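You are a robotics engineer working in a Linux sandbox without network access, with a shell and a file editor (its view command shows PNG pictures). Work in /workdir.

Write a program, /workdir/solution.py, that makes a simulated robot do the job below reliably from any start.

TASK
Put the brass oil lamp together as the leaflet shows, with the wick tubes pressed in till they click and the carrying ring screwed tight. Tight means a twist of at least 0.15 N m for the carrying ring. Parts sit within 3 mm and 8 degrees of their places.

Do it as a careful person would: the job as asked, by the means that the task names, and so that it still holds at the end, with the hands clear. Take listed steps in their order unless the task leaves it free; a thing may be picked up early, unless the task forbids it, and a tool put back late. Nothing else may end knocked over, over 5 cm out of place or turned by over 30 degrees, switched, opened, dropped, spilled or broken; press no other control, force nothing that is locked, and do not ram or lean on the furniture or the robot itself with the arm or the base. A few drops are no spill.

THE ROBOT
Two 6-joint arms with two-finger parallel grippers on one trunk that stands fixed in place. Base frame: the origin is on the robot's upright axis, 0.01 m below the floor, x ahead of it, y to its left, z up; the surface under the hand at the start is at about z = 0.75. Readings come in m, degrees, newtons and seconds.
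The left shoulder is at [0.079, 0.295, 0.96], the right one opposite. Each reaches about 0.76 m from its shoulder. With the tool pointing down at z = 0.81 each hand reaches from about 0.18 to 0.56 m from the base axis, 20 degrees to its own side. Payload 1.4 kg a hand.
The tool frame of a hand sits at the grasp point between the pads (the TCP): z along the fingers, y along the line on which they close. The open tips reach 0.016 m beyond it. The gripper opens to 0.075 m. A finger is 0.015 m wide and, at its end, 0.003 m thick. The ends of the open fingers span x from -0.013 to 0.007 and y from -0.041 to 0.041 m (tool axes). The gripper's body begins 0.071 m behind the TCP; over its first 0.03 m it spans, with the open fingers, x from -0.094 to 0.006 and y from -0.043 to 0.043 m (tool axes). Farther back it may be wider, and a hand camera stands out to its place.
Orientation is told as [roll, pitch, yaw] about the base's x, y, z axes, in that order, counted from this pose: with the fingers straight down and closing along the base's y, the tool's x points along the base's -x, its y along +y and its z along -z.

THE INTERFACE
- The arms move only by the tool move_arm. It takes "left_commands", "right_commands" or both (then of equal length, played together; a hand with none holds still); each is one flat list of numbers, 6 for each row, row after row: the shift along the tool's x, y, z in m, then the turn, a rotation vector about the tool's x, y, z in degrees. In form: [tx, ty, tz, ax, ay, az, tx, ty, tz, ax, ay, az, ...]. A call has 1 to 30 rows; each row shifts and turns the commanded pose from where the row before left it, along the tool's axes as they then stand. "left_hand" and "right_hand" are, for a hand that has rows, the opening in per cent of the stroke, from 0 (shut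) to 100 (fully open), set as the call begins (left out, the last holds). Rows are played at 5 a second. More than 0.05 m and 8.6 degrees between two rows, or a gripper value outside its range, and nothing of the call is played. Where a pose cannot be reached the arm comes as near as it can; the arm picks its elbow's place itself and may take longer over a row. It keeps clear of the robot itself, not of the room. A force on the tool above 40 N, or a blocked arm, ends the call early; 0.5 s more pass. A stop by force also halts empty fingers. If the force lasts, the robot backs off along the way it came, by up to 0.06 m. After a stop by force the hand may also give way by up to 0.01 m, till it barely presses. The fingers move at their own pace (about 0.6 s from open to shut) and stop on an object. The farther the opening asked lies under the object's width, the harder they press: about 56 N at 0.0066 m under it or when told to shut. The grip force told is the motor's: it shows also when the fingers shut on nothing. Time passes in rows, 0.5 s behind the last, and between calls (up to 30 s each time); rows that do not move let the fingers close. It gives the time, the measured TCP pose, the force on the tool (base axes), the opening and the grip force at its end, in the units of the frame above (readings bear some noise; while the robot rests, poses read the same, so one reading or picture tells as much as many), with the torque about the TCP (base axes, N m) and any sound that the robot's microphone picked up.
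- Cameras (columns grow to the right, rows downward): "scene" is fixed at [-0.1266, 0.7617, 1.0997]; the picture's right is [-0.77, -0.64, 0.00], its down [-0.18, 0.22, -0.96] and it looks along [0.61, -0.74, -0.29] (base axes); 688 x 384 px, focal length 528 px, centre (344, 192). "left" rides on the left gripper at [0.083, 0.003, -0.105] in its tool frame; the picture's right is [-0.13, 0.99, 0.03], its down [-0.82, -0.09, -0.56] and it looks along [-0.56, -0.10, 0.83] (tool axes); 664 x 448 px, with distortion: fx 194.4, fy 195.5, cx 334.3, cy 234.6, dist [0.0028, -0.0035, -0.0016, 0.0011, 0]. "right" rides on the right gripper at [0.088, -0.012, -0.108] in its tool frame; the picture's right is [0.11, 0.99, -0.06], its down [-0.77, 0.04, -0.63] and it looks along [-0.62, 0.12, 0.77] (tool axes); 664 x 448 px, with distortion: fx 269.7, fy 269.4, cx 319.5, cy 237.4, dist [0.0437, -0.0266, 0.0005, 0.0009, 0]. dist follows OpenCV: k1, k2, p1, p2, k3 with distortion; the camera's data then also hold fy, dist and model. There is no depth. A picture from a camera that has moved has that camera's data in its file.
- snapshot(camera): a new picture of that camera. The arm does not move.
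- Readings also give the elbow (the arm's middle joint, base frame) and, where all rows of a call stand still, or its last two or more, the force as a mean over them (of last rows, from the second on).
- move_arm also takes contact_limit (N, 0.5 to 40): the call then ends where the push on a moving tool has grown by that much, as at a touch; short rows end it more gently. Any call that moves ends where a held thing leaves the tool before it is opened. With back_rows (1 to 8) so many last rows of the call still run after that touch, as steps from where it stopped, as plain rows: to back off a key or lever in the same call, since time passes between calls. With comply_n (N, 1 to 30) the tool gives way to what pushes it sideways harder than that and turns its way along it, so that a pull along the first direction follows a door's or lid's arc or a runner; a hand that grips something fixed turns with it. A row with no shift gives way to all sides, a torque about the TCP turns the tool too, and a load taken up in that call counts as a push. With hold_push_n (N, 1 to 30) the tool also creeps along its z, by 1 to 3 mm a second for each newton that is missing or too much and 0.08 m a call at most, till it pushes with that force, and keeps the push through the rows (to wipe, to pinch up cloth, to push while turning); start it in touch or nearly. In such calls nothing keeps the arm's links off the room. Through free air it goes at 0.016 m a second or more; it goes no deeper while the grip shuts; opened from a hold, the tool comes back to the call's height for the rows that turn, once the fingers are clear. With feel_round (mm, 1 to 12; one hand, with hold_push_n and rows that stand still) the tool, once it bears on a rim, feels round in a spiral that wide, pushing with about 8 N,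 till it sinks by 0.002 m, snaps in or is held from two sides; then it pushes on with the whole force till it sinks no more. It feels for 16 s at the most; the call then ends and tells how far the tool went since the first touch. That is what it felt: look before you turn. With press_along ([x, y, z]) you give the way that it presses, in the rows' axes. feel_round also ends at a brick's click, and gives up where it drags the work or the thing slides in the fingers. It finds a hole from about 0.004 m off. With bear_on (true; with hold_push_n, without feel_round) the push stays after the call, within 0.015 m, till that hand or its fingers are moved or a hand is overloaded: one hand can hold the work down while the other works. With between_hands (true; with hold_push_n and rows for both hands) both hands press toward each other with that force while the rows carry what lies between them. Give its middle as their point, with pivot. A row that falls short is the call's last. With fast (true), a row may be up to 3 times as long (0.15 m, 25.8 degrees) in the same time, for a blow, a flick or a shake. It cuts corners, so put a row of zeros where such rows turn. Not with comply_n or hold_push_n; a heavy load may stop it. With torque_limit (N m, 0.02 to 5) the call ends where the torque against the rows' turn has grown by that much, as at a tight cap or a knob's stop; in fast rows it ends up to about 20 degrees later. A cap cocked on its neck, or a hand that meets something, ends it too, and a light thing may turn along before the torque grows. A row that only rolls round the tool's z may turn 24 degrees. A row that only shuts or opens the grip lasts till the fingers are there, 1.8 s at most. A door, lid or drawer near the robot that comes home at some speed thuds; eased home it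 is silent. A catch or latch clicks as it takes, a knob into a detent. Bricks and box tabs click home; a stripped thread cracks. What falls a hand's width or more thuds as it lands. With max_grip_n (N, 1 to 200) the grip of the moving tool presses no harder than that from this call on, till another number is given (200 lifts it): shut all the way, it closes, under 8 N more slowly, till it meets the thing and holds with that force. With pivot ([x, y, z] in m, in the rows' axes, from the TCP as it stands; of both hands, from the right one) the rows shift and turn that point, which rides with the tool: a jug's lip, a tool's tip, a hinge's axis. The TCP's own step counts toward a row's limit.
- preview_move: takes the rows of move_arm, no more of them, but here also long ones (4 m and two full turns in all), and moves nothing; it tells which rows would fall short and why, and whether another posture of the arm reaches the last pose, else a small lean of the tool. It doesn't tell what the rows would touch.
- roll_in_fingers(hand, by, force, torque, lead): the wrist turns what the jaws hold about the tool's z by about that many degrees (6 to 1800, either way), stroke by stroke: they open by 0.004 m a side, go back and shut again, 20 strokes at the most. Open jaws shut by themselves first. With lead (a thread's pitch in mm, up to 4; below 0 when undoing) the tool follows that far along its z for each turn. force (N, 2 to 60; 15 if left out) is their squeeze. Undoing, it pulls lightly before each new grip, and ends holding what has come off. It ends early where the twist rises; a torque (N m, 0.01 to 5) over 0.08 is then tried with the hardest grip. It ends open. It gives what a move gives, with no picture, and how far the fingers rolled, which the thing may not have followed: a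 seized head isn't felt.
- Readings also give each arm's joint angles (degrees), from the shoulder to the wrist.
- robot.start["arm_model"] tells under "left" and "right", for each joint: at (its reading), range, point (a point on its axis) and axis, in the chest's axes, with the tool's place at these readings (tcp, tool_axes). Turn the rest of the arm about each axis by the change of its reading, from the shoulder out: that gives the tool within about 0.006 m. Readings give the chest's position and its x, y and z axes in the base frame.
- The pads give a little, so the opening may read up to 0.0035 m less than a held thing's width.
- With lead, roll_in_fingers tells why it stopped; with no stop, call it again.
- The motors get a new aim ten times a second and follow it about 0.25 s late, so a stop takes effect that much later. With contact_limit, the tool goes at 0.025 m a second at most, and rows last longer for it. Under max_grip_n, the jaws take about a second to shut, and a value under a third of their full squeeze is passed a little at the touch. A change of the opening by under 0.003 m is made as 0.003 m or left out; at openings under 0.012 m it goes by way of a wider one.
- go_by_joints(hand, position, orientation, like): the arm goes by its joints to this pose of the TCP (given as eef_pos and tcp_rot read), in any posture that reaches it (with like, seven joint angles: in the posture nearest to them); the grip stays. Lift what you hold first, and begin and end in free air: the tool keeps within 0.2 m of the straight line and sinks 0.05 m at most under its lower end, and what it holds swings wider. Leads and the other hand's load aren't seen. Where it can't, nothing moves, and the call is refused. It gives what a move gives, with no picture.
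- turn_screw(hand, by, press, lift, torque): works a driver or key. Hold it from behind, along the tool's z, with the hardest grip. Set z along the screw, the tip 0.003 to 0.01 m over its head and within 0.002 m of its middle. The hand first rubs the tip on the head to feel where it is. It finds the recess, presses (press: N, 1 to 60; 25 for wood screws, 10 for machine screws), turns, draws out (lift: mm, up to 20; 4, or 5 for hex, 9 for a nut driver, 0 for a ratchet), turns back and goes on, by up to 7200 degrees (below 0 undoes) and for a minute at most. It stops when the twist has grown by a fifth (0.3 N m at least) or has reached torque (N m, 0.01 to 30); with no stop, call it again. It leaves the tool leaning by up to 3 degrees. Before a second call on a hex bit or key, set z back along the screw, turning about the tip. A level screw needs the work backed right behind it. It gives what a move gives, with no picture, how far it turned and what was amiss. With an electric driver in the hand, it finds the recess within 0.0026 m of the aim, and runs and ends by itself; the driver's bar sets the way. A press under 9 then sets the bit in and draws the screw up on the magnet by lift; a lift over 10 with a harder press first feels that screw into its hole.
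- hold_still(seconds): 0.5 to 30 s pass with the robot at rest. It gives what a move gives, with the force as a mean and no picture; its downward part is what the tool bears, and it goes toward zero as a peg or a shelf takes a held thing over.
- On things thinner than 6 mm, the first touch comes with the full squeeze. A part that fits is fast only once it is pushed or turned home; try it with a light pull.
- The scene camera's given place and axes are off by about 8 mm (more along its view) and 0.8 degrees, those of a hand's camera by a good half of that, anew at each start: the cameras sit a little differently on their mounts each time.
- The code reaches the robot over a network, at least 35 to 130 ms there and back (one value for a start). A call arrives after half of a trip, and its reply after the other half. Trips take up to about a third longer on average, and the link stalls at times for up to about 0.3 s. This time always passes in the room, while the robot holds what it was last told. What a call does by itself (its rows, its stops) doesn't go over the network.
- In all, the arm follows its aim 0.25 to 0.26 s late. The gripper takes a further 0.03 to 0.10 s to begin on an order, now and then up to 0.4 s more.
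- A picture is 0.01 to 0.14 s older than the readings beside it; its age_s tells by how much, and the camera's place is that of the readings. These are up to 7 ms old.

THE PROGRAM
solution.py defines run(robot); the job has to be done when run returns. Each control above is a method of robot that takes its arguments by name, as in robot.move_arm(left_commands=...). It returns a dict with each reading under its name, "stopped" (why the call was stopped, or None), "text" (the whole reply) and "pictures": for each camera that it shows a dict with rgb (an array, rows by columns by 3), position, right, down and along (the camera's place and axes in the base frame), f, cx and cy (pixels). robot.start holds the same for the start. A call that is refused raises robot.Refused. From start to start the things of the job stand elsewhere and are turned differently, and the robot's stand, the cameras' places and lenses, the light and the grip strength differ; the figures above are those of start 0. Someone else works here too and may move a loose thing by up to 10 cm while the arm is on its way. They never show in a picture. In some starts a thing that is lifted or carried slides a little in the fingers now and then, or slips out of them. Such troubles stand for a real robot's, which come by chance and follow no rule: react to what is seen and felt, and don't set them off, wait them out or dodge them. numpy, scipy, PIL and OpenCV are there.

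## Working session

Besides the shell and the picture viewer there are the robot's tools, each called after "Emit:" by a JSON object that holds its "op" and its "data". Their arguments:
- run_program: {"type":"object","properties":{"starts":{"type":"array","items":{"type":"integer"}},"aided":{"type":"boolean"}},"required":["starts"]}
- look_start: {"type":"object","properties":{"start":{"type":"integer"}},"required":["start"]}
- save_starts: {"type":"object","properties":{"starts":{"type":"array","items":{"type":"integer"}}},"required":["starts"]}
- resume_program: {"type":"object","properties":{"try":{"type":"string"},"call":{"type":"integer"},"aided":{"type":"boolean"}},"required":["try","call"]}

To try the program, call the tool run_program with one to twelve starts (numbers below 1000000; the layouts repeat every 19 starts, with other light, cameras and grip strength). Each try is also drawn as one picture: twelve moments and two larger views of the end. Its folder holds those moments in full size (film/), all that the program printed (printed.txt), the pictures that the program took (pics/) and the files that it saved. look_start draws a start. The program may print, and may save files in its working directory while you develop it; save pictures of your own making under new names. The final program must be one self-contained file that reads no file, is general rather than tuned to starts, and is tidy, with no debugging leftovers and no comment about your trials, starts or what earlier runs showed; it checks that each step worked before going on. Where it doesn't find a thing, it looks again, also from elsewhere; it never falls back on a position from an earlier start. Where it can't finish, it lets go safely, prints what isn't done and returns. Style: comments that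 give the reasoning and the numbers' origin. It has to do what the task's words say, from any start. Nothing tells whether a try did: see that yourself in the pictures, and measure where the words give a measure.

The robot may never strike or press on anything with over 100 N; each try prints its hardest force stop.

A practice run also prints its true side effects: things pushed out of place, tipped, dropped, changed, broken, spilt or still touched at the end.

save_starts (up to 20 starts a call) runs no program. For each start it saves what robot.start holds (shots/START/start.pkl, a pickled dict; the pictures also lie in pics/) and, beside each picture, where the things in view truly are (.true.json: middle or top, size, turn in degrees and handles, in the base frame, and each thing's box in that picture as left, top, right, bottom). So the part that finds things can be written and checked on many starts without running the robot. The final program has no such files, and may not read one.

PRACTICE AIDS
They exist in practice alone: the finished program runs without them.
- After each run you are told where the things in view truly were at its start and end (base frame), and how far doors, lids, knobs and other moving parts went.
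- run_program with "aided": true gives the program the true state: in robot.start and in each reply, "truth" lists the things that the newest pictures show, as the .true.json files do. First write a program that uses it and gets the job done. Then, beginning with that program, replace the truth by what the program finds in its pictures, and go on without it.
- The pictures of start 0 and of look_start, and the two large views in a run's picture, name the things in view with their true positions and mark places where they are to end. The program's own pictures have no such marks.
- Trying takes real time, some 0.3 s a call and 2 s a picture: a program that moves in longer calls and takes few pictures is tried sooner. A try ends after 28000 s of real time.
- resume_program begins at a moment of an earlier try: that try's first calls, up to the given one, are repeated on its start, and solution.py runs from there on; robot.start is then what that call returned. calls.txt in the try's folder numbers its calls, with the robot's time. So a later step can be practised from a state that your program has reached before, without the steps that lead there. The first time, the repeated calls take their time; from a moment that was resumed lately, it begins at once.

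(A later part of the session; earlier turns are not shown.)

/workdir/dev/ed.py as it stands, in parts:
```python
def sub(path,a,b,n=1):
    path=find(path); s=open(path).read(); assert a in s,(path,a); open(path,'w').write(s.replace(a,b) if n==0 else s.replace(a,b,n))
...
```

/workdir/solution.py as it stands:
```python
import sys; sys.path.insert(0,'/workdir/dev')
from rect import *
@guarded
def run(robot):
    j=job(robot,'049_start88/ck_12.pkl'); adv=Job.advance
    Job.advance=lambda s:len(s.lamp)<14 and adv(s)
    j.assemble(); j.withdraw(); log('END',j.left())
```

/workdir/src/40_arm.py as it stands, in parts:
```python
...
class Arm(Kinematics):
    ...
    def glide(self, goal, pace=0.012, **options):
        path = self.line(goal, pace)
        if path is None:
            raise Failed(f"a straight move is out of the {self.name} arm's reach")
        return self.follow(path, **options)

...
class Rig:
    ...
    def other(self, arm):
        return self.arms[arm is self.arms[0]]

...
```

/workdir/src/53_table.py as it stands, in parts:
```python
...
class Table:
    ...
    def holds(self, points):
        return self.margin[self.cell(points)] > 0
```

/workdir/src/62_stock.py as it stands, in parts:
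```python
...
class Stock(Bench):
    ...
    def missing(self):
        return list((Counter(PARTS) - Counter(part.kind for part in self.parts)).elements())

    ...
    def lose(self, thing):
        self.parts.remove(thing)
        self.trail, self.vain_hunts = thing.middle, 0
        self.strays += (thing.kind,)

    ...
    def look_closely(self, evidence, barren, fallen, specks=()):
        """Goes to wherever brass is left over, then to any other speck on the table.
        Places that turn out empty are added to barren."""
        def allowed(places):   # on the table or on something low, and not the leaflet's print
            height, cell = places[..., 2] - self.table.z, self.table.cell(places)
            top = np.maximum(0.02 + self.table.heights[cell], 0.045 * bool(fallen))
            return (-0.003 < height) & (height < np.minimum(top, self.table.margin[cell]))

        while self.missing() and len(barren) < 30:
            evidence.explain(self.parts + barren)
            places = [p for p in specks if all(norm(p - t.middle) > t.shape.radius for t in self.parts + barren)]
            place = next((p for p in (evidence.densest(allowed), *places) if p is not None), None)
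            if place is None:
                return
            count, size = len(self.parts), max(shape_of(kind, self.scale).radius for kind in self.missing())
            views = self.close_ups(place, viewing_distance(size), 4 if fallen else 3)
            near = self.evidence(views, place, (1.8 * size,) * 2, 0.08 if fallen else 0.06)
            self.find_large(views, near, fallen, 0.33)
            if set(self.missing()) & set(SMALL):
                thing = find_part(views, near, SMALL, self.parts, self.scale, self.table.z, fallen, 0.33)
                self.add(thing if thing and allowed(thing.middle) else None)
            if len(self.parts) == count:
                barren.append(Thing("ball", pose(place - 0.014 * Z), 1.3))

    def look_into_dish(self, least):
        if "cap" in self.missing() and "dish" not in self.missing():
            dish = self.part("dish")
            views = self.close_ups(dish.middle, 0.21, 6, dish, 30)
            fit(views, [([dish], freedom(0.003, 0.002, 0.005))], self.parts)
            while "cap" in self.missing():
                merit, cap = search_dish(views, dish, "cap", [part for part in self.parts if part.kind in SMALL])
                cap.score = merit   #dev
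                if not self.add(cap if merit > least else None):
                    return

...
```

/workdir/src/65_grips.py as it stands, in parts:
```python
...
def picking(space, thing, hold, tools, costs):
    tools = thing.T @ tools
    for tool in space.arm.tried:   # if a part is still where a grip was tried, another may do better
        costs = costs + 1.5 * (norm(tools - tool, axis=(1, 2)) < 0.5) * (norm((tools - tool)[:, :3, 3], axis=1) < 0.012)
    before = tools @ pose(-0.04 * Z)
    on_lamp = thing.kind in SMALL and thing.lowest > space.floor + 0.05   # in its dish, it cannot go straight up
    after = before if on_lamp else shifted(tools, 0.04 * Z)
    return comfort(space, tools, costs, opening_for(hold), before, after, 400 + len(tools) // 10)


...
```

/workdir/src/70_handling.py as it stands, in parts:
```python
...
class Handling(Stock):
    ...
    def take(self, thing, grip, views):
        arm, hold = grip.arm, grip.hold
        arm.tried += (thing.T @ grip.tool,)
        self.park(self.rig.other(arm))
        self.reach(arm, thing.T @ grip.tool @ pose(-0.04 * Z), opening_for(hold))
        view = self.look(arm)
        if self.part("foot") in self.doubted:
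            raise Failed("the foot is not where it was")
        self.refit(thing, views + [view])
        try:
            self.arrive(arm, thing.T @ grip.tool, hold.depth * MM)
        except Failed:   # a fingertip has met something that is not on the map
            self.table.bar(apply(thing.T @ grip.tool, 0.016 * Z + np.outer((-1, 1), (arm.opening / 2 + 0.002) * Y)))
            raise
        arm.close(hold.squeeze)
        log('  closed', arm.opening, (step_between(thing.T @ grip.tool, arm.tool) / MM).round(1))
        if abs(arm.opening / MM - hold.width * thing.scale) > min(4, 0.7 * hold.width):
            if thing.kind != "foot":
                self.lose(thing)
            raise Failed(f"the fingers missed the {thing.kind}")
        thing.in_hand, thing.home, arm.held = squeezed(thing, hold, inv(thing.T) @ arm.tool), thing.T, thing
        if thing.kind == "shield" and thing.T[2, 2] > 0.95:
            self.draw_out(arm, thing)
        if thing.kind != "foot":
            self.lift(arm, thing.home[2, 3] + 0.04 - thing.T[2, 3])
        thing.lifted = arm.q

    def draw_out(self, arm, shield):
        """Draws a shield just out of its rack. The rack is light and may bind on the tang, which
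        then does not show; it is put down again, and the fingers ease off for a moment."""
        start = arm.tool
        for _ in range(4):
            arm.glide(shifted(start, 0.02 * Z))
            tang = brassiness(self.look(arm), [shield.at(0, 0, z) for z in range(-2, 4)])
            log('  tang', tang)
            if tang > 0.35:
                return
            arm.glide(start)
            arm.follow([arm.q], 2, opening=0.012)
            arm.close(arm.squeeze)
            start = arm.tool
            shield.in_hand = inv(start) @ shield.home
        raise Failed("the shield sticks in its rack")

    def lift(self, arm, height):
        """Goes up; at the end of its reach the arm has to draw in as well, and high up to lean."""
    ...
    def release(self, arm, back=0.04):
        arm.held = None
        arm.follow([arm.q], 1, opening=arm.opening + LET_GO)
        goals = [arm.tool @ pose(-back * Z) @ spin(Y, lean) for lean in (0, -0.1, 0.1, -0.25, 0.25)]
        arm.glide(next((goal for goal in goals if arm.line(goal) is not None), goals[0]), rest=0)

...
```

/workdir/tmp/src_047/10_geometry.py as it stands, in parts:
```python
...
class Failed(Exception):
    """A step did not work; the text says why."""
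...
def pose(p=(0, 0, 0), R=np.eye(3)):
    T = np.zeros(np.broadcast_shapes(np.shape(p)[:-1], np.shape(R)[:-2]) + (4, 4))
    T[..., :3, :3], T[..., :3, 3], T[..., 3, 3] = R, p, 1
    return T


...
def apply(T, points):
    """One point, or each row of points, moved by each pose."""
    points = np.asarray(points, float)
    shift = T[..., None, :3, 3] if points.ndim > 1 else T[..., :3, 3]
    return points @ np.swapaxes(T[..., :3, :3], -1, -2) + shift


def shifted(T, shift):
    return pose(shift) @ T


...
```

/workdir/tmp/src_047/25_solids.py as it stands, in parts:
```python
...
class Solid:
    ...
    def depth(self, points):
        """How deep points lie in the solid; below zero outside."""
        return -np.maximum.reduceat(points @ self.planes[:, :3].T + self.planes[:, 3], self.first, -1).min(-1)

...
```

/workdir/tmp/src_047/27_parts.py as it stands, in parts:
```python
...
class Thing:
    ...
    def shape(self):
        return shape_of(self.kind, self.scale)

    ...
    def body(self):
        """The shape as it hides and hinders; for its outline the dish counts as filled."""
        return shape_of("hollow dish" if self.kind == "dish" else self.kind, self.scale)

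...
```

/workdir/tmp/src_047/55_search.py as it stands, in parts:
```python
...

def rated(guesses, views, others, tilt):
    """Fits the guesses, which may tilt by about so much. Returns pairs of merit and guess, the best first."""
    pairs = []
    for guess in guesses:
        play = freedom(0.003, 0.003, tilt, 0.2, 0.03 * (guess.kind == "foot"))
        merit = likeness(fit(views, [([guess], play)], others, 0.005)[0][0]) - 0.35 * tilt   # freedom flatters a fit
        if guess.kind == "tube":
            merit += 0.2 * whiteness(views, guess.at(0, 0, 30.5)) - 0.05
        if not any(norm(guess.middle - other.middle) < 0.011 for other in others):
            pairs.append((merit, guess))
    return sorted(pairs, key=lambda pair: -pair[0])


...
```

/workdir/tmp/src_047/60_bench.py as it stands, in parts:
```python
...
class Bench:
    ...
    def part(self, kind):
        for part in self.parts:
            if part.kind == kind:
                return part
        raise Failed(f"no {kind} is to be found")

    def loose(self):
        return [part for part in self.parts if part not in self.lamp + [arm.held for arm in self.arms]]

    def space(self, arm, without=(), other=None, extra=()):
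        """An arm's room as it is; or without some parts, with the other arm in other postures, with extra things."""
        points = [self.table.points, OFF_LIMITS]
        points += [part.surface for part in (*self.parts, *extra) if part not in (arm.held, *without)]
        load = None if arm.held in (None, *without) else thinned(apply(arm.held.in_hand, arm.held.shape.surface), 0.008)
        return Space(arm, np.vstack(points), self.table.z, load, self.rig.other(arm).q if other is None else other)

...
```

```bash
cd /workdir/dev; cp -r ../src ../tmp/src_050; PYTHONPATH=. python - <<'E'
from ed import *
sub(62,'''                self.add(thing if thing and allowed(thing.middle) else None)
''','''                on_table = thing and thing.lowest < self.table.z + 0.005 and self.table.holds(thing.middle)
                self.add(thing if on_table or thing and allowed(thing.middle) else None)
''')
sub(62,'''        if "cap" in self.missing() and "dish" not in self.missing():
            dish = self.part("dish")
''','''        """Brass in brass has no outline, so the dish gets a search of its own while nothing overhangs it."""
        if "cap" in self.missing() and any(part.kind == "dish" for part in self.loose()):
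            dish = self.part("dish")
''')
sub(65,'''    before = tools @ pose(-0.04 * Z)
    on_lamp = thing.kind in SMALL and thing.lowest > space.floor + 0.05   # in its dish, it cannot go straight up
    after = before if on_lamp else shifted(tools, 0.04 * Z)
''','''    before, after = tools @ pose(-0.04 * Z), shifted(tools, 0.04 * Z)
''')
sub(55,'''def rated(guesses''','''def clashes(guess, other):
    """Whether a guess has settled on another part: on its middle, or, if it is small, in its bulk."""
    apart = norm(guess.middle - other.middle)
    if guess.kind in SMALL and 0.011 <= apart < other.shape.radius:
        return np.mean(other.body.depth(apply(inv(other.T), guess.core)) > 0) > 0.3
    return apart < 0.011


def rated(guesses''')
sub(55,"if not any(norm(guess.middle - other.middle) < 0.011 for other in others):","if not any(clashes(guess, other) for other in others):")
sub(70,'''        if thing.kind == "shield" and thing.T[2, 2] > 0.95:
            self.draw_out(arm, thing)
        if thing.kind != "foot":
            self.lift(arm, thing.home[2, 3] + 0.04 - thing.T[2, 3])
''','''        start = arm.tool
        if thing.kind == "shield" and thing.T[2, 2] > 0.95:
            self.draw_out(arm, thing)
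        if thing.kind != "foot":
            self.lift(arm, thing.home[2, 3] + 0.04 - thing.T[2, 3])
            log('  lifted', ((arm.tool - start)[:3, 3] / MM).round())
            if norm((arm.tool - start)[:3, 3]) < 0.022:   # a loose part's weight costs a few of the 40 mm at most
                arm.glide(start)
                self.release(arm)
                self.lose(thing)
                raise Failed(f"what was taken for the {thing.kind} does not come up")
''')
E
cat ../src/60_bench.py | sed -n 1,60p; sed -n 20,38p ../src/25_solids.py
```

```text
# ------------------------------------------------------------------- bench

# Postures (degrees) that turn every joint widely while the camera sweeps the table from high up.
SURVEY = rad([(-22, -21, 106, 81, 73, 3), (-26, 35, 51, 65, 64, -72), (-11, 33, 54, 78, 95, -74),
              (29, 38, 51, 84, 123, -62), (41, 30, 50, 78, 89, -57), (15, 19, 84, 76, 124, -80),
              (-8, -9, 122, 14, 113, -93), (27, 7, 97, 62, 133, -46), (59, -1, 116, 23, 136, -60),
              (65, -25, 110, 81, 123, 52), (33, 31, 57, 71, 72, 88), (48, 19, 74, 83, 124, 92),
              (9, -3, 110, 24, 62, 96), (-2, -8, 119, 45, 48, 79), (-34, 21, 76, 83, 55, 37)])
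SIGHT = unit([-0.36, 0, 0.93])   # in tool axes: the middle of what the fingers leave free of the picture


def strain(arm, q):
    """How much postures are to be avoided: near a joint's end, a straight or folded elbow, a leaning
    back, and a hand turned so far sideways that two axes nearly meet and the calibration holds badly."""
    q = np.nan_to_num(q)
    spare = np.stack([arm.leeway(q) - 0.2, q[..., 2] - rad(50), rad(135) - q[..., 2], q[..., 1] + rad(25),
                      rad(70) - np.abs(q[..., 4] - np.pi / 2)], -1)
    return (np.minimum(spare, 0) ** 2).sum(-1) / 0.2 ** 2


def viewing_distance(radius):
    """From this far, a thing fits into the picture between the open fingers."""
    return 0.155 + 1.3 * min(radius, 0.07)


class Bench:
    """What is known of the table and the parts on it, and the looking that keeps it true."""

    def __init__(self, rig):
        self.rig, self.arms = rig, rig.arms
        self.parts, self.lamp, self.doubted = [], [], []
        self.table, self.scale = None, 0.98

    def survey(self):
        views = []
        for arm in self.arms:
            raised = arm.q - np.eye(6)[1] * max(0.02, 1.02 - arm.tool[2, 3]) / 0.25   # over the rod, by the shoulder
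            arm.follow(np.vstack([arm.sweep(arm.q, raised), arm.sweep(raised, PARK)]))
        for arm in self.arms:
            for q in [*SURVEY, PARK]:
                arm.follow(arm.sweep(arm.q, q), rest=3)
                views.append(self.rig.look(arm))
        self.rig.landmarks = Landmarks(views, True)
        dump(views, 'survey')
        checkpoint(self, 'cal')
        return views

    def level(self, views):
        """Tilts the frame so that the parts that rest on the table are equally high."""
        bases = np.array([[*part.middle[:2], part.lowest] for part in self.parts if part.kind not in ("shield", "ring")])
        centre, weight = np.median(bases, 0), np.ones(len(bases))
        A, heights = np.c_[(bases - centre)[:, :2], weight], bases[:, 2] - centre[2]
        for width in (4, 3, 2, 1, 1):
            plane = np.linalg.solve(A.T * weight @ A + np.diag([0.01, 0.01, 0]), A.T * weight @ heights)
            weight = 1 / (1 + ((A @ plane - heights) / (width * MM)) ** 2) ** 2
        log('level', deg(plane[:2]), ((A @ plane - heights) / MM).round(1))
        level = turned(np.eye(4), swing(unit(np.r_[-plane[:2], 1]), Z), centre)
        for arm in self.arms:
            arm.level = level @ arm.level
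        for view in views:
        self.middle = (self.corners.min(0) + self.corners.max(0)) / 2
        self.radius = norm(self.corners - self.middle, axis=1).max()

    def depth(self, points):
        """How deep points lie in the solid; below zero outside."""
        return -np.maximum.reduceat(points @ self.planes[:, :3].T + self.planes[:, 3], self.first, -1).min(-1)

    def first_hit(self, eye, points, skin=0.0):
        """Where rays from the eye (0) through points (1) enter the solid; inf if they pass it.
        The solid counts as thicker by skin."""
        hit = np.full(len(points), np.inf)
        near = norm(cross(unit(points - eye), self.middle - eye), axis=1) < self.radius + abs(skin)
        slope = np.float32((points[near] - eye) @ self.planes[:, :3].T + 1e-12)
        at = np.float32(skin - self.planes[:, :3] @ eye - self.planes[:, 3]) / slope
        enter = np.maximum.reduceat(np.where(slope < 0, at, 0), self.first, 1)
        leave = np.minimum.reduceat(np.where(slope > 0, at, np.inf), self.first, 1)
        hit[near] = np.where(enter < leave, enter, np.inf).min(1)
        return hit
```

```bash
cd /workdir/dev; cat tumble.py; cat full.py; (timeout 550 python t_dry.py 0 17 15 > ../tmp/dry_a.txt 2>&1 &); timeout 550 python t_dry.py 3 12 18 > ../tmp/dry_b.txt 2>&1; sleep 5; tail -n 12 ../tmp/dry_a.txt ../tmp/dry_b.txt | cut -c1-200
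```

```text
import sys; sys.path.insert(0,'/workdir/dev')
from rect import *
P_DROP=dict(ring=1.,shield=.3,tube=.3,cap=.3,lid=.3,arm=.25,ball=.35,baluster=.35,dish=.25,font=.25,foot=0)
@guarded
def run(robot):
    rng=np.random.default_rng(int(os.getcwd().split('start')[-1])); p=dict(P_DROP); todo=[None]
    take,play=Handling.take,Arm.play
    def spill(arm):
        log('STAGED DROP',arm.held.kind,arm.held.middle.round(3)); todo[0]=None
        arm.follow([arm.q],2,opening=min(.075,arm.opening+.02))
        raise Failed('staged drop')
    def taking(s,thing,grip,views):
        todo[0]=None; take(s,thing,grip,views)
        if rng.random()<p[thing.kind]:
            if thing.kind not in('tube','cap'): p[thing.kind]=0
            if rng.random()<.4:
                with contextlib.suppress(Failed): grip.arm.glide(shifted(grip.arm.tool,.02*heading(rng.random()*6.3)+.015*Z))
                spill(grip.arm)
            todo[0]=(s,thing)
    def playing(arm,aims,opening=None,**o):
        if todo[0] and arm.held is todo[0][1] and len(aims)>9:
            s=todo[0][0]; k=rng.integers(3,7)
            if s.table.margin[s.table.cell((arm.forward(aims[k-1])@arm.held.in_hand)[:3,3])]>.08:
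                play(arm,aims[:k]); spill(arm)
            todo[0]=None
        return play(arm,aims,opening,**o)
    Handling.take,Arm.play=taking,playing
    gate(); sol.run(begin(robot)); log('END',J[0].left())
import sys; sys.path.insert(0,'/workdir/dev')
from rect import *
@guarded
def run(robot):
    gate(); sol.run(begin(robot)); log('END',J[0].left())
==> ../tmp/dry_a.txt <==
layout 0 left 0 cpu 106 takes 20 bal:189/72/136 dis:227/81/120 bal:229/72/121 fon:284/74/113 tub:189/58/113 tub:227/74/111 tub:189/72/87 tub:188/72/125 cap:228/81/96 cap:227/89/113 cap:189/96/130 cap:
layout 17 left 0 cpu 88 takes 20 bal:227/74/110 dis:227/74/110 bal:227/88/100 fon:285/74/100 tub:189/58/112 tub:227/58/102 tub:189/95/121 tub:227/45/147 cap:229/81/96 cap:228/81/107 cap:228/81/101 cap
layout 15 left 0 cpu 96 takes 22 bal:228/74/111 dis:227/74/110 bal:227/80/104 fon:285/74/98 tub:189/58/130 tub:228/60/101 tub:190/74/115 tub:190/72/88 cap:227/88/99 cap:284/58/116 cap:227/72/118 cap:2

==> ../tmp/dry_b.txt <==
layout 3 left 0 cpu 97 takes 21 bal:228/81/111 dis:227/81/111 bal:226/80/111 fon:285/74/95 tub:227/44/110 tub:227/60/112 tub:189/72/109 tub:189/81/166 cap:227/88/96 cap:228/88/114 cap:228/81/126 cap:2
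layout 12 left 0 cpu 99 takes 21 bal:227/72/102 dis:227/72/102 bal:227/81/103 fon:228/95/84 tub:228/45/117 tub:189/80/137 tub:190/80/124 tub:227/58/113 cap:227/80/104 cap:228/81/102 cap:227/88/122 cap
layout 18 left 0 cpu 118 takes 21 bal:228/72/99 dis:227/72/100 bal:229/58/135 fon:228/88/94 tub:189/58/117 tub:227/58/103 tub:227/45/135 tub:190/72/89 cap:228/81/111 cap:228/88/116 cap:228/72/105 cap:
```

```bash
cd /workdir; sed -i "s/            if thing.kind not in('tube','cap'): p\[thing.kind\]=0/            p[thing.kind]*=.35 if thing.kind in('tube','cap') else 0/; s/ring=1\.,/ring=.4,/" dev/tumble.py; grep -n "p\[thing" dev/tumble.py; cp dev/tumble.py solution.py; du -sh runs; ls runs | sed 's/_.*//' | sort -u | tr '\n' ' '
```

```text
14:        if rng.random()<p[thing.kind]:
15:            p[thing.kind]*=.35 if thing.kind in('tube','cap') else 0
46G	runs
013 014 015 016 017 019 020 021 022 023 024 025 026 027 028 029 030 031 032 033 034 035 036 037 038 039 040 041 042 043 044 045 046 047 048 049 050 
```

Emit:
{"op": "run_program", "data": {"starts": [89,90,91,92,93,94,95,96,97,98]}}

```text
start 89: the program ran to its end; ended at 2697 s after 1642 calls; force stops 0; side effects: lamp wick4 on the floor; picture: runs/051_start89/film.png
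truly, at the start (base frame, m): lamp foot middle [0.534, -0.019, 0.835], turned -121.0 degrees; brass baluster middle [0.651, -0.224, 0.755], turned 70.0 degrees; drip dish middle [0.62, 0.136, 0.742], turned 109.0 degrees; ribbed ball middle [0.436, -0.452, 0.743], turned -96.0 degrees; four-spout oil font middle [0.349, -0.062, 0.751], turned -99.0 degrees; font lid middle [0.415, 0.031, 0.743], turned 152.0 degrees; snuffer cap middle [0.42, 0.272, 0.746], turned 66.0 degrees; snuffer cap middle [0.363, 0.06, 0.746], turned -84.0 degrees; snuffer cap middle [0.345, 0.208, 0.746], turned -173.0 degrees; snuffer cap middle [0.636, -0.085, 0.746], turned -46.0 degrees; shade arm middle [0.431, -0.209, 0.754], turned 5.0 degrees; brass shield middle [0.417, -0.333, 0.775], turned 180.0 degrees; brass shield middle [0.477, -0.333, 0.775], turned 7.0 degrees; wick tube middle [0.47, 0.095, 0.741], turned -19.0 degrees; wick tube middle [0.332, 0.138, 0.741], turned -43.0 degrees; wick tube middle [0.589, 0.276, 0.741], turned 50.0 degrees
truly, at the end (base frame, m): lamp foot middle [0.402, -0.112, 0.835], turned -117.0 degrees; brass baluster middle [0.402, -0.112, 0.783], turned 139.0 degrees; drip dish middle [0.402, -0.111, 0.815], turned 66.0 degrees; ribbed ball middle [0.402, -0.111, 0.836], turned -52.0 degrees; four-spout oil font middle [0.402, -0.111, 0.866], turned -144.0 degrees; font lid middle [0.415, 0.031, 0.743], turned 152.0 degrees; snuffer cap middle [0.42, 0.272, 0.746], turned 66.0 degrees; snuffer cap middle [0.636, -0.085, 0.746], turned -46.0 degrees; shade arm middle [0.431, -0.209, 0.754], turned 5.0 degrees; brass shield middle [0.417, -0.333, 0.775], turned 180.0 degrees; brass shield middle [0.477, -0.333, 0.775], turned 7.0 degrees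; wick tube middle [0.463, -0.121, 0.886], turned 103.0 degrees; wick tube middle [0.342, -0.102, 0.886], turned 98.0 degrees; carrying ring middle [0.351, -0.326, 0.781], turned 139.0 degrees; shade holder block middle [0.422, -0.333, 0.748], turned 0.0 degrees; wick holder block middle [0.49, 0.251, 0.744], turned -104.0 degrees
setback: staged drop
setback: the dish is not put in
setback: staged drop
setback: the tube is not put in
setback: the tube is no longer where it was
setback: no tube is to be found
setback: no tube is to be found
setback: no tube is to be found
setback: no tube is to be found
setback: no tube is to be found
setback: no tube is to be found
setback: no tube is to be found
given up, since no tube is to be found; not done: tube, cap, cap, cap, cap, lid, arm, ring, shield, shield

start 90: the program ran to its end; ended at 1237 s after 646 calls; force stops 0; side effects: none; picture: runs/051_start90/film.png
truly, at the start (base frame, m): lamp foot middle [0.466, 0.017, 0.84], turned -89.0 degrees; brass baluster middle [0.597, 0.005, 0.76], turned -157.0 degrees; drip dish middle [0.487, 0.241, 0.748], turned -67.0 degrees; ribbed ball middle [0.437, 0.335, 0.749], turned -149.0 degrees; four-spout oil font middle [0.427, -0.194, 0.756], turned 113.0 degrees; font lid middle [0.317, -0.083, 0.749], turned -123.0 degrees; snuffer cap middle [0.33, 0.478, 0.751], turned -128.0 degrees; snuffer cap middle [0.496, 0.152, 0.751], turned -135.0 degrees; snuffer cap middle [0.522, 0.303, 0.745], turned -9.0 degrees; snuffer cap middle [0.431, 0.165, 0.751], turned 158.0 degrees; shade arm middle [0.709, -0.063, 0.759], turned -145.0 degrees; brass shield middle [0.497, -0.319, 0.78], turned -173.0 degrees; brass shield middle [0.556, -0.313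, 0.78], turned -77.0 degrees; wick tube middle [0.502, 0.346, 0.746], turned 131.0 degrees; wick tube middle [0.205, 0.234, 0.746], turned 176.0 degrees; wick tube middle [0.354, 0.08, 0.746], turned 175.0 degrees
truly, at the end (base frame, m): 
setback: the cap is no longer where it was
setback: staged drop
setback: the font is not put in
setback: there is no way to get hold of the font
setback: there is no way to get hold of the font
setback: there is no way to get hold of the font
setback: there is no way to get hold of the font
setback: there is no way to get hold of the font
setback: there is no way to get hold of the font
given up, since there is no way to get hold of the font; not done: font, tube, tube, tube, tube, cap, cap, cap, cap, lid, arm, ring, shield, shield

start 91: the program ran to its end; ended at 875 s after 432 calls; force stops 0; side effects: none; picture: runs/051_start91/film.png
truly, at the start (base frame, m): lamp foot middle [0.482, -0.102, 0.846], turned -34.0 degrees; brass baluster middle [0.345, -0.095, 0.769], turned 105.0 degrees; drip dish middle [0.574, 0.06, 0.757], turned -88.0 degrees; ribbed ball middle [0.764, -0.156, 0.758], turned -77.0 degrees; four-spout oil font middle [0.609, -0.173, 0.765], turned 80.0 degrees; font lid middle [0.301, -0.184, 0.758], turned -142.0 degrees; snuffer cap middle [0.642, 0.145, 0.76], turned 55.0 degrees; snuffer cap middle [0.47, 0.357, 0.76], turned 170.0 degrees; snuffer cap middle [0.585, 0.259, 0.76], turned -150.0 degrees; snuffer cap middle [0.341, 0.151, 0.76], turned 168.0 degrees; shade arm middle [0.333, -0.274, 0.768], turned 162.0 degrees; brass shield middle [0.357, -0.423, 0.788], turned 150.0 degrees; brass shield middle [0.407, -0.452, 0.788], turned 62.0 degrees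; wick tube middle [0.484, 0.085, 0.755], turned -12.0 degrees; wick tube middle [0.529, 0.227, 0.755], turned 53.0 degrees; wick tube middle [0.521, 0.166, 0.755], turned -13.0 degrees
truly, at the end (base frame, m): lamp foot middle [0.482, -0.102, 0.846], turned -34.0 degrees; brass baluster middle [0.355, 0.068, 0.762], turned -123.0 degrees; drip dish middle [0.574, 0.06, 0.757], turned -88.0 degrees; ribbed ball middle [0.783, -0.147, 0.758], turned -70.0 degrees; four-spout oil font middle [0.607, -0.172, 0.765], turned 90.0 degrees; font lid middle [0.301, -0.184, 0.758], turned -142.0 degrees; snuffer cap middle [0.642, 0.145, 0.76], turned 55.0 degrees; snuffer cap middle [0.47, 0.357, 0.76], turned 170.0 degrees; snuffer cap middle [0.585, 0.259, 0.76], turned -150.0 degrees; snuffer cap middle [0.341, 0.151, 0.76], turned 168.0 degrees; shade arm middle [0.333, -0.274, 0.768], turned 162.0 degrees; brass shield middle [0.357, -0.423, 0.788], turned 150.0 degrees; brass shield middle [0.407, -0.452, 0.788], turned 62.0 degrees; wick tube middle [0.484, 0.085, 0.755], turned -12.0 degrees; wick tube middle [0.529, 0.227, 0.755], turned 53.0 degrees; wick tube middle [0.521, 0.166, 0.755], turned -13.0 degrees
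setback: staged drop
setback: the right arm was stopped: stopped in row 3 (right hand): the held thing left the tool; the commanded pose is now the measured one
setback: the fingers missed the ball
setback: there is no way to get hold of the ball
setback: there is no way to get hold of the ball
setback: there is no way to get hold of the ball
setback: there is no way to get hold of the ball
given up, since there is no way to get hold of the ball; not done: foot, baluster, dish, ball, font, tube, tube, tube, tube, cap, cap, cap, cap, lid, arm, ring, shield, shield

start 92: the program ran to its end; ended at 2908 s after 1722 calls; force stops 0; side effects: none; picture: runs/051_start92/film.png
truly, at the start (base frame, m): lamp foot middle [0.496, -0.05, 0.849], turned -10.0 degrees; brass baluster middle [0.32, -0.087, 0.77], turned 50.0 degrees; drip dish middle [0.512, 0.197, 0.758], turned 43.0 degrees; ribbed ball middle [0.324, -0.248, 0.759], turned 114.0 degrees; four-spout oil font middle [0.453, -0.238, 0.766], turned -93.0 degrees; font lid middle [0.65, -0.15, 0.759], turned 89.0 degrees; snuffer cap middle [0.548, 0.095, 0.762], turned -105.0 degrees; snuffer cap middle [0.428, 0.304, 0.762], turned -4.0 degrees; snuffer cap middle [0.569, 0.16, 0.755], turned -122.0 degrees; snuffer cap middle [0.371, -0.025, 0.762], turned -52.0 degrees; shade arm middle [0.644, -0.358, 0.769], turned 89.0 degrees; brass shield middle [0.388, -0.379, 0.79], turned -60.0 degrees; brass shield middle [0.436, -0.346, 0.79], turned 27.0 degrees; wick tube middle [0.475, 0.118, 0.756], turned 11.0 degrees; wick tube middle [0.285, 0.131, 0.756], turned 0.0 degrees; wick tube middle [0.516, 0.081, 0.756], turned 65.0 degrees
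truly, at the end (base frame, m): lamp foot middle [0.386, -0.077, 0.849], turned -24.0 degrees; brass baluster middle [0.386, -0.077, 0.797], turned 173.0 degrees; drip dish middle [0.386, -0.077, 0.829], turned -4.0 degrees; ribbed ball middle [0.386, -0.077, 0.85], turned 144.0 degrees; four-spout oil font middle [0.386, -0.077, 0.879], turned -58.0 degrees; font lid middle [0.386, -0.077, 0.908], turned 115.0 degrees; snuffer cap middle [0.4, -0.018, 0.915], turned -110.0 degrees; snuffer cap middle [0.444, -0.09, 0.915], turned -46.0 degrees; snuffer cap middle [0.327, -0.063, 0.915], turned -112.0 degrees; snuffer cap middle [0.373, -0.135, 0.915], turned -65.0 degrees; shade arm middle [0.386, -0.077, 0.915], turned 121.0 degrees; brass shield middle [0.433, -0.157, 0.932], turned -60.0 degrees; brass shield middle [0.338, 0.003, 0.932], turned -59.0 degrees; wick tube middle [0.327, -0.063, 0.899], turned -59.0 degrees; wick tube middle [0.444, -0.091, 0.899], turned 102.0 degrees; wick tube middle [0.372, -0.135, 0.899], turned 134.0 degrees
setback: staged drop
setback: staged drop
setback: the left arm was stopped: stopped in row 12 (left hand): the held thing left the tool; the commanded pose is now the measured one
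setback: the baluster is not put in
setback: staged drop
setback: the tube is no longer where it was
setback: the shield has slipped from the fingers
setback: the shield is no longer where it was
setback: the shield does not go in
the lamp is put together

start 93: the program ran to its end; ended at 3614 s after 2005 calls; force stops 0; side effects: none; picture: runs/051_start93/film.png
truly, at the start (base frame, m): lamp foot middle [0.574, -0.169, 0.844], turned -176.0 degrees; brass baluster middle [0.626, 0.206, 0.767], turned 123.0 degrees; drip dish middle [0.669, 0.086, 0.755], turned -27.0 degrees; ribbed ball middle [0.717, -0.114, 0.756], turned 124.0 degrees; four-spout oil font middle [0.412, -0.077, 0.764], turned -122.0 degrees; font lid middle [0.724, -0.313, 0.756], turned 175.0 degrees; snuffer cap middle [0.376, 0.186, 0.759], turned -149.0 degrees; snuffer cap middle [0.568, 0.36, 0.759], turned -154.0 degrees; snuffer cap middle [0.519, 0.225, 0.774], turned -105.0 degrees; snuffer cap middle [0.43, 0.177, 0.759], turned 174.0 degrees; shade arm middle [0.429, -0.314, 0.766], turned 147.0 degrees; brass shield middle [0.45, -0.452, 0.787], turned 180.0 degrees; brass shield middle [0.506, -0.445, 0.787], turned -173.0 degrees; wick tube middle [0.374, 0.02, 0.754], turned 134.0 degrees; wick tube middle [0.482, 0.364, 0.754], turned -59.0 degrees; wick tube middle [0.455, 0.244, 0.754], turned -13.0 degrees
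truly, at the end (base frame, m): lamp foot middle [0.419, -0.076, 0.844], turned -176.0 degrees; brass baluster middle [0.419, -0.076, 0.794], turned 70.0 degrees; drip dish middle [0.418, -0.076, 0.825], turned -70.0 degrees; ribbed ball middle [0.419, -0.076, 0.845], turned 143.0 degrees; four-spout oil font middle [0.418, -0.076, 0.873], turned -69.0 degrees; font lid middle [0.419, -0.076, 0.902], turned -160.0 degrees; snuffer cap middle [0.472, -0.1, 0.909], turned 171.0 degrees; snuffer cap middle [0.443, -0.023, 0.909], turned 142.0 degrees; snuffer cap middle [0.365, -0.052, 0.909], turned 117.0 degrees; snuffer cap middle [0.395, -0.13, 0.909], turned -107.0 degrees; shade arm middle [0.419, -0.076, 0.909], turned -69.0 degrees; brass shield middle [0.386, 0.009, 0.925], turned -68.0 degrees; brass shield middle [0.451, -0.161, 0.925], turned -69.0 degrees; wick tube middle [0.394, -0.13, 0.893], turned 99.0 degrees; wick tube middle [0.472, -0.1, 0.893], turned 84.0 degrees; wick tube middle [0.442, -0.022, 0.893], turned 118.0 degrees
setback: staged drop
setback: the font is not put in
setback: the tube is no longer where it was
setback: staged drop
setback: staged drop
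setback: the cap has slipped from the fingers
setback: the cap is not put in
setback: the left arm was stopped: stopped in row 6 (left hand): the held thing left the tool; the commanded pose is now the measured one
setback: staged drop
setback: the arm is not put in
setback: staged drop
setback: the ring is not put in
setback: the fingers missed the ring
the lamp is put together

start 94: the program ran to its end; ended at 2668 s after 1588 calls; force stops 0; side effects: none; picture: runs/051_start94/film.png
truly, at the start (base frame, m): lamp foot middle [0.462, 0.01, 0.85], turned -97.0 degrees; brass baluster middle [0.513, 0.124, 0.771], turned 0.0 degrees; drip dish middle [0.504, 0.226, 0.759], turned -69.0 degrees; ribbed ball middle [0.325, 0.041, 0.76], turned 178.0 degrees; four-spout oil font middle [0.375, -0.174, 0.768], turned 6.0 degrees; font lid middle [0.478, 0.315, 0.76], turned 48.0 degrees; snuffer cap middle [0.52, 0.213, 0.767], turned -86.0 degrees; snuffer cap middle [0.642, 0.128, 0.763], turned -67.0 degrees; snuffer cap middle [0.604, 0.256, 0.763], turned 41.0 degrees; snuffer cap middle [0.267, 0.156, 0.763], turned 58.0 degrees; shade arm middle [0.532, -0.157, 0.77], turned -94.0 degrees; brass shield middle [0.405, -0.368, 0.791], turned -46.0 degrees; brass shield middle [0.451, -0.333, 0.791], turned -144.0 degrees; wick tube middle [0.426, 0.263, 0.757], turned 81.0 degrees; wick tube middle [0.44, 0.115, 0.757], turned -48.0 degrees; wick tube middle [0.599, 0.201, 0.757], turned -101.0 degrees
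truly, at the end (base frame, m): lamp foot middle [0.371, -0.158, 0.85], turned -133.0 degrees; brass baluster middle [0.371, -0.157, 0.798], turned -54.0 degrees; drip dish middle [0.37, -0.158, 0.83], turned -83.0 degrees; ribbed ball middle [0.371, -0.158, 0.85], turned -129.0 degrees; four-spout oil font middle [0.371, -0.158, 0.879], turned 21.0 degrees; font lid middle [0.371, -0.158, 0.908], turned -9.0 degrees; snuffer cap middle [0.316, -0.134, 0.915], turned -136.0 degrees; snuffer cap middle [0.348, -0.212, 0.915], turned -130.0 degrees; snuffer cap middle [0.394, -0.103, 0.915], turned -17.0 degrees; snuffer cap middle [0.425, -0.181, 0.915], turned 0.0 degrees; shade arm middle [0.371, -0.158, 0.915], turned -69.0 degrees; brass shield middle [0.404, -0.244, 0.932], turned -70.0 degrees; brass shield middle [0.338, -0.071, 0.932], turned -69.0 degrees; wick tube middle [0.426, -0.182, 0.899], turned 86.0 degrees; wick tube middle [0.347, -0.213, 0.899], turned 48.0 degrees; wick tube middle [0.395, -0.103, 0.899], turned 101.0 degrees
setback: the left arm was stopped: stopped in row 6 (left hand): the held thing left the tool; the commanded pose is now the measured one
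setback: the left arm was stopped: stopped in row 4 (left hand): the held thing left the tool; the commanded pose is now the measured one
setback: staged drop
setback: the tube is no longer where it was
setback: staged drop
setback: the tube is not put in
the lamp is put together

start 95: the program ran to its end; ended at 5120 s after 2916 calls; force stops 0; side effects: lamp shade1 on the floor; picture: runs/051_start95/film.png
truly, at the start (base frame, m): lamp foot middle [0.554, 0.049, 0.853], turned -158.0 degrees; brass baluster middle [0.279, 0.345, 0.772], turned 50.0 degrees; drip dish middle [0.586, 0.191, 0.76], turned -63.0 degrees; ribbed ball middle [0.494, -0.131, 0.761], turned 19.0 degrees; four-spout oil font middle [0.391, -0.045, 0.768], turned 2.0 degrees; font lid middle [0.416, 0.102, 0.761], turned 131.0 degrees; snuffer cap middle [0.382, 0.313, 0.779], turned 157.0 degrees; snuffer cap middle [0.458, 0.282, 0.763], turned 122.0 degrees; snuffer cap middle [0.468, 0.143, 0.763], turned -43.0 degrees; snuffer cap middle [0.264, 0.269, 0.763], turned -4.0 degrees; shade arm middle [0.587, -0.116, 0.771], turned -131.0 degrees; brass shield middle [0.442, -0.346, 0.793], turned -165.0 degrees; brass shield middle [0.5, -0.336, 0.793], turned -171.0 degrees; wick tube middle [0.459, 0.32, 0.758], turned 0.0 degrees; wick tube middle [0.536, 0.332, 0.758], turned 144.0 degrees; wick tube middle [0.446, 0.465, 0.758], turned 26.0 degrees
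truly, at the end (base frame, m): lamp foot middle [0.37, -0.141, 0.853], turned 168.0 degrees; brass baluster middle [0.37, -0.141, 0.8], turned 52.0 degrees; drip dish middle [0.37, -0.141, 0.833], turned -131.0 degrees; ribbed ball middle [0.37, -0.141, 0.854], turned 67.0 degrees; four-spout oil font middle [0.369, -0.142, 0.884], turned 23.0 degrees; font lid middle [0.369, -0.141, 0.913], turned 141.0 degrees; snuffer cap middle [0.313, -0.118, 0.92], turned 70.0 degrees; snuffer cap middle [0.427, -0.165, 0.92], turned -62.0 degrees; snuffer cap middle [0.346, -0.198, 0.92], turned -54.0 degrees; shade arm middle [0.369, -0.141, 0.921], turned -67.0 degrees; brass shield middle [0.244, -0.322, 0.014], turned -25.0 degrees; brass shield middle [0.406, -0.229, 0.937], turned 112.0 degrees; wick tube middle [0.346, -0.199, 0.904], turned 138.0 degrees; wick tube middle [0.426, -0.165, 0.904], turned 92.0 degrees; carrying ring middle [0.37, -0.141, 0.969], turned -154.0 degrees; wick holder block middle [0.375, 0.296, 0.761], turned -73.0 degrees
setback: the font is no longer where it was
setback: staged drop
setback: the font is not put in
setback: staged drop
setback: the tube is not put in
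setback: the tube does not go in
setback: a straight move is out of the left arm's reach
setback: staged drop
setback: the cap is not put in
setback: staged drop
setback: staged drop
setback: no shield is to be found
setback: no shield is to be found
setback: no shield is to be found
setback: no shield is to be found
setback: no shield is to be found
setback: no shield is to be found
given up, since no shield is to be found; not done: shield

start 96: the program ran to its end; ended at 4890 s after 2797 calls; force stops 0; side effects: none; picture: runs/051_start96/film.png
truly, at the start (base frame, m): lamp foot middle [0.4, 0.023, 0.843], turned 54.0 degrees; brass baluster middle [0.337, 0.144, 0.763], turned -51.0 degrees; drip dish middle [0.56, 0.258, 0.75], turned -101.0 degrees; ribbed ball middle [0.569, 0.109, 0.751], turned -104.0 degrees; four-spout oil font middle [0.315, -0.161, 0.759], turned -21.0 degrees; font lid middle [0.597, 0.036, 0.751], turned -23.0 degrees; snuffer cap middle [0.35, 0.397, 0.754], turned -176.0 degrees; snuffer cap middle [0.297, 0.05, 0.754], turned 127.0 degrees; snuffer cap middle [0.529, 0.313, 0.754], turned 77.0 degrees; snuffer cap middle [0.338, 0.23, 0.754], turned -54.0 degrees; shade arm middle [0.659, -0.142, 0.761], turned 47.0 degrees; brass shield middle [0.367, -0.3, 0.783], turned -167.0 degrees; brass shield middle [0.426, -0.294, 0.783], turned 103.0 degrees; wick tube middle [0.331, 0.347, 0.748], turned -117.0 degrees; wick tube middle [0.332, 0.293, 0.748], turned 97.0 degrees; wick tube middle [0.665, 0.087, 0.748], turned -109.0 degrees
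truly, at the end (base frame, m): lamp foot middle [0.343, -0.176, 0.842], turned 17.0 degrees; brass baluster middle [0.343, -0.176, 0.79], turned 4.0 degrees; drip dish middle [0.343, -0.176, 0.823], turned -167.0 degrees; ribbed ball middle [0.344, -0.176, 0.843], turned -126.0 degrees; four-spout oil font middle [0.343, -0.176, 0.873], turned -36.0 degrees; font lid middle [0.343, -0.176, 0.903], turned -46.0 degrees; snuffer cap middle [0.282, -0.185, 0.91], turned 136.0 degrees; snuffer cap middle [0.403, -0.166, 0.91], turned 122.0 degrees; snuffer cap middle [0.334, -0.115, 0.91], turned 57.0 degrees; snuffer cap middle [0.354, -0.236, 0.91], turned -56.0 degrees; shade arm middle [0.343, -0.176, 0.91], turned 150.0 degrees; brass shield middle [0.424, -0.224, 0.927], turned -31.0 degrees; brass shield middle [0.261, -0.128, 0.927], turned 150.0 degrees; wick tube middle [0.353, -0.236, 0.893], turned 174.0 degrees; wick tube middle [0.404, -0.166, 0.893], turned 119.0 degrees; wick tube middle [0.283, -0.185, 0.893], turned -156.0 degrees
setback: the tube is no longer where it was
setback: staged drop
setback: the tube is not put in
setback: staged drop
setback: the cap is not put in
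setback: staged drop
setback: the shield does not go in
setback: the cap is not in its seat
setback: no cap is to be found
setback: the shield is no longer where it was
setback: the shield is no longer where it was
setback: staged drop
setback: the shield is not put in
the lamp is put together

start 97: the program ran to its end; ended at 1174 s after 627 calls; force stops 0; side effects: none; picture: runs/051_start97/film.png
truly, at the start (base frame, m): lamp foot middle [0.612, 0.007, 0.829], turned -92.0 degrees; brass baluster middle [0.664, 0.429, 0.753], turned -7.0 degrees; drip dish middle [0.698, 0.244, 0.74], turned -26.0 degrees; ribbed ball middle [0.394, 0.339, 0.741], turned 165.0 degrees; four-spout oil font middle [0.483, -0.184, 0.749], turned 36.0 degrees; font lid middle [0.553, 0.103, 0.741], turned 72.0 degrees; snuffer cap middle [0.473, 0.085, 0.744], turned -15.0 degrees; snuffer cap middle [0.488, 0.043, 0.744], turned -164.0 degrees; snuffer cap middle [0.544, 0.194, 0.744], turned 123.0 degrees; snuffer cap middle [0.65, 0.346, 0.744], turned -86.0 degrees; shade arm middle [0.713, 0.031, 0.751], turned -84.0 degrees; brass shield middle [0.559, -0.351, 0.772], turned 175.0 degrees; brass shield middle [0.616, -0.356, 0.772], turned -100.0 degrees; wick tube middle [0.594, 0.216, 0.739], turned -99.0 degrees; wick tube middle [0.586, 0.272, 0.739], turned 179.0 degrees; wick tube middle [0.478, 0.16, 0.739], turned -99.0 degrees
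truly, at the end (base frame, m): 
setback: staged drop
setback: the dish is not put in
setback: the fingers do not get to their place
setback: the cap is no longer where it was
setback: the dish is no longer where it was
setback: the dish is no longer where it was
setback: there is no way to get hold of the dish
setback: the fingers do not get to their place
given up, since the fingers do not get to their place; not done: dish, ball, font, tube, tube, tube, tube, cap, cap, cap, cap, lid, arm, ring, shield, shield

start 98: the program ran to its end; ended at 5949 s after 3397 calls; force stops 0; side effects: none; picture: runs/051_start98/film.png
truly, at the start (base frame, m): lamp foot middle [0.538, -0.064, 0.846], turned -79.0 degrees; brass baluster middle [0.585, 0.253, 0.767], turned 116.0 degrees; drip dish middle [0.567, 0.097, 0.754], turned -102.0 degrees; ribbed ball middle [0.577, -0.185, 0.755], turned -34.0 degrees; four-spout oil font middle [0.402, -0.254, 0.763], turned -171.0 degrees; font lid middle [0.339, 0.205, 0.755], turned 155.0 degrees; snuffer cap middle [0.532, 0.127, 0.772], turned 1.0 degrees; snuffer cap middle [0.586, 0.095, 0.763], turned -36.0 degrees; snuffer cap middle [0.423, 0.09, 0.758], turned -10.0 degrees; snuffer cap middle [0.492, 0.151, 0.758], turned 145.0 degrees; shade arm middle [0.733, -0.365, 0.765], turned 50.0 degrees; brass shield middle [0.44, -0.395, 0.787], turned 9.0 degrees; brass shield middle [0.497, -0.379, 0.787], turned -164.0 degrees; wick tube middle [0.603, 0.185, 0.753], turned -176.0 degrees; wick tube middle [0.406, -0.028, 0.753], turned 1.0 degrees; wick tube middle [0.321, -0.089, 0.753], turned -58.0 degrees
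truly, at the end (base frame, m): lamp foot middle [0.39, -0.099, 0.846], turned -86.0 degrees; brass baluster middle [0.391, -0.1, 0.794], turned 72.0 degrees; drip dish middle [0.39, -0.099, 0.827], turned -160.0 degrees; ribbed ball middle [0.39, -0.1, 0.847], turned 29.0 degrees; four-spout oil font middle [0.39, -0.099, 0.877], turned -153.0 degrees; font lid middle [0.321, 0.179, 0.755], turned 153.0 degrees; snuffer cap middle [0.409, -0.042, 0.913], turned -116.0 degrees; snuffer cap middle [0.448, -0.119, 0.913], turned -84.0 degrees; snuffer cap middle [0.333, -0.079, 0.913], turned -56.0 degrees; snuffer cap middle [0.371, -0.157, 0.913], turned 112.0 degrees; shade arm middle [0.733, -0.365, 0.765], turned 50.0 degrees; brass shield middle [0.44, -0.395, 0.787], turned 9.0 degrees; brass shield middle [0.497, -0.379, 0.787], turned -164.0 degrees; wick tube middle [0.333, -0.08, 0.897], turned 58.0 degrees; wick tube middle [0.409, -0.042, 0.897], turned 126.0 degrees; wick tube middle [0.371, -0.157, 0.897], turned 69.0 degrees
setback: staged drop
setback: the fingers do not get to their place
setback: there is no way to get hold of the lid
setback: staged drop
setback: staged drop
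setback: the left arm was stopped: stopped in row 6 (left hand): the held thing left the tool; the commanded pose is now the measured one
setback: staged drop
setback: staged drop
setback: the cap is not put in
setback: staged drop
setback: the cap is not put in
setback: no lid is to be found
setback: no lid is to be found
setback: no lid is to be found
setback: no lid is to be found
setback: no lid is to be found
setback: no lid is to be found
setback: no lid is to be found
given up, since no lid is to be found; not done: lid, arm, ring, shield, shield
```

```bash
cd /workdir; grep -n -v "^.\{0,20\}   \(densest\| guesses\)" runs/051_start90/log.txt | awk '/STAGED/{f=1} f' | cut -c1-190 | head -70
```

```text
146:394 708s STAGED DROP font [ 0.511 -0.088  0.998]
147:395 709s     move_arm {'heard': 'thud'}
148:395 709s RETRY staged drop
149:397 711s SETBACK the font is not put in 
150:397 711s checkpoint setback2 rss 466 124 cpu 104 16:31
151:411 732s    seated font -0.02 0.02 [-0.   0.3  0.3  1.6]
152:411 732s hunt ['font'] [ 0.5329 -0.0775]
162:442 797s found font [0.703 0.027 0.756] 0.51 z -0.7
163:449 822s refit font [-0.6  0.4  0.4] [0.51 0.48]
164:449 822s plan font [0.702 0.027 0.756] 180 None
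165:449 822s plan font [0.702 0.027 0.756] 180 None
166:449 822s nudge inf [0.7773 0.6291 0.    ] 0.0
167:449 822s SETBACK there is no way to get hold of the font 
168:449 822s checkpoint setback3 rss 466 124 cpu 126 16:32
169:463 847s    seated font -0.03 0.02 [ 0.1  0.  -0.2 -1.9]
170:463 847s hunt ['font'] [0.702  0.0271]
174:481 881s found font [0.702 0.027 0.756] 0.53 z -0.5
175:488 903s refit font [ 0.1 -0.8 -0.2] [0.54 0.49]
176:488 903s plan font [0.703 0.026 0.756] 180 None
177:488 903s plan font [0.703 0.026 0.756] 180 None
178:488 903s nudge inf [0.9984 0.0565 0.    ] 0.0
179:488 903s SETBACK there is no way to get hold of the font 
180:488 903s checkpoint setback4 rss 466 124 cpu 141 16:34
181:502 928s    seated font -0.02 0.02 [-0.8  0.9 -0.1 -1.7]
182:502 928s hunt ['font'] [0.7026 0.0263]
187:520 962s found font [0.703 0.027 0.756] 0.51 z -0.4
188:527 984s refit font [ 0.  -0.7 -0.5] [0.55 0.47]
189:527 984s plan font [0.703 0.026 0.755] 180 None
190:527 984s plan font [0.703 0.026 0.755] 180 None
191:527 984s nudge inf [0.775  0.6319 0.    ] 0.0
192:527 984s SETBACK there is no way to get hold of the font 
193:527 984s checkpoint setback5 rss 466 124 cpu 157 16:35
194:541 1009s    seated font -0.03 0.02 [ 0.3 -0.   0.  -3.6]
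195:541 1009s hunt ['font'] [0.7025 0.0264]
199:559 1043s found font [0.702 0.027 0.756] 0.54 z -0.3
200:566 1066s refit font [ 0.2 -0.7 -0.2] [0.51 0.51]
201:566 1066s plan font [0.702 0.026 0.756] 180 None
202:566 1066s plan font [0.702 0.026 0.756] 180 None
203:566 1066s nudge inf [0.9345 0.3559 0.    ] 0.0
204:566 1066s SETBACK there is no way to get hold of the font 
205:566 1066s checkpoint setback6 rss 466 125 cpu 172 16:36
206:580 1091s    seated font -0.03 0.02 [-0.1  0.3 -0.2  0.7]
207:580 1091s hunt ['font'] [0.7025 0.0263]
211:598 1125s found font [0.702 0.027 0.756] 0.54 z -0.2
212:605 1147s refit font [ 0.3 -0.6 -0.5] [0.5  0.46]
213:605 1147s plan font [0.703 0.027 0.756] 180 None
214:605 1147s plan font [0.703 0.027 0.756] 180 None
215:605 1147s nudge inf [0.8819 0.4714 0.    ] 0.0
216:605 1147s SETBACK there is no way to get hold of the font 
217:605 1147s checkpoint setback7 rss 466 125 cpu 187 16:37
218:619 1172s    seated font -0.02 0.02 [-0.5  0.3  0.2 -0.6]
219:619 1172s hunt ['font'] [0.7026 0.0265]
223:637 1206s found font [0.702 0.027 0.756] 0.52 z -0.3
224:644 1228s refit font [-0.1 -0.6 -0.4] [0.53 0.46]
225:644 1228s plan font [0.702 0.026 0.756] 180 None
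226:644 1228s plan font [0.702 0.026 0.756] 180 None
227:644 1228s nudge inf [0.9297 0.3682 0.    ] 0.0
228:644 1228s SETBACK there is no way to get hold of the font 
229:644 1228s checkpoint setback8 rss 466 125 cpu 202 16:38
230:646 1237s END ['font', 'tube', 'tube', 'tube', 'tube', 'cap', 'cap', 'cap', 'cap', 'lid', 'arm', 'ring', 'shield', 'shield']
```

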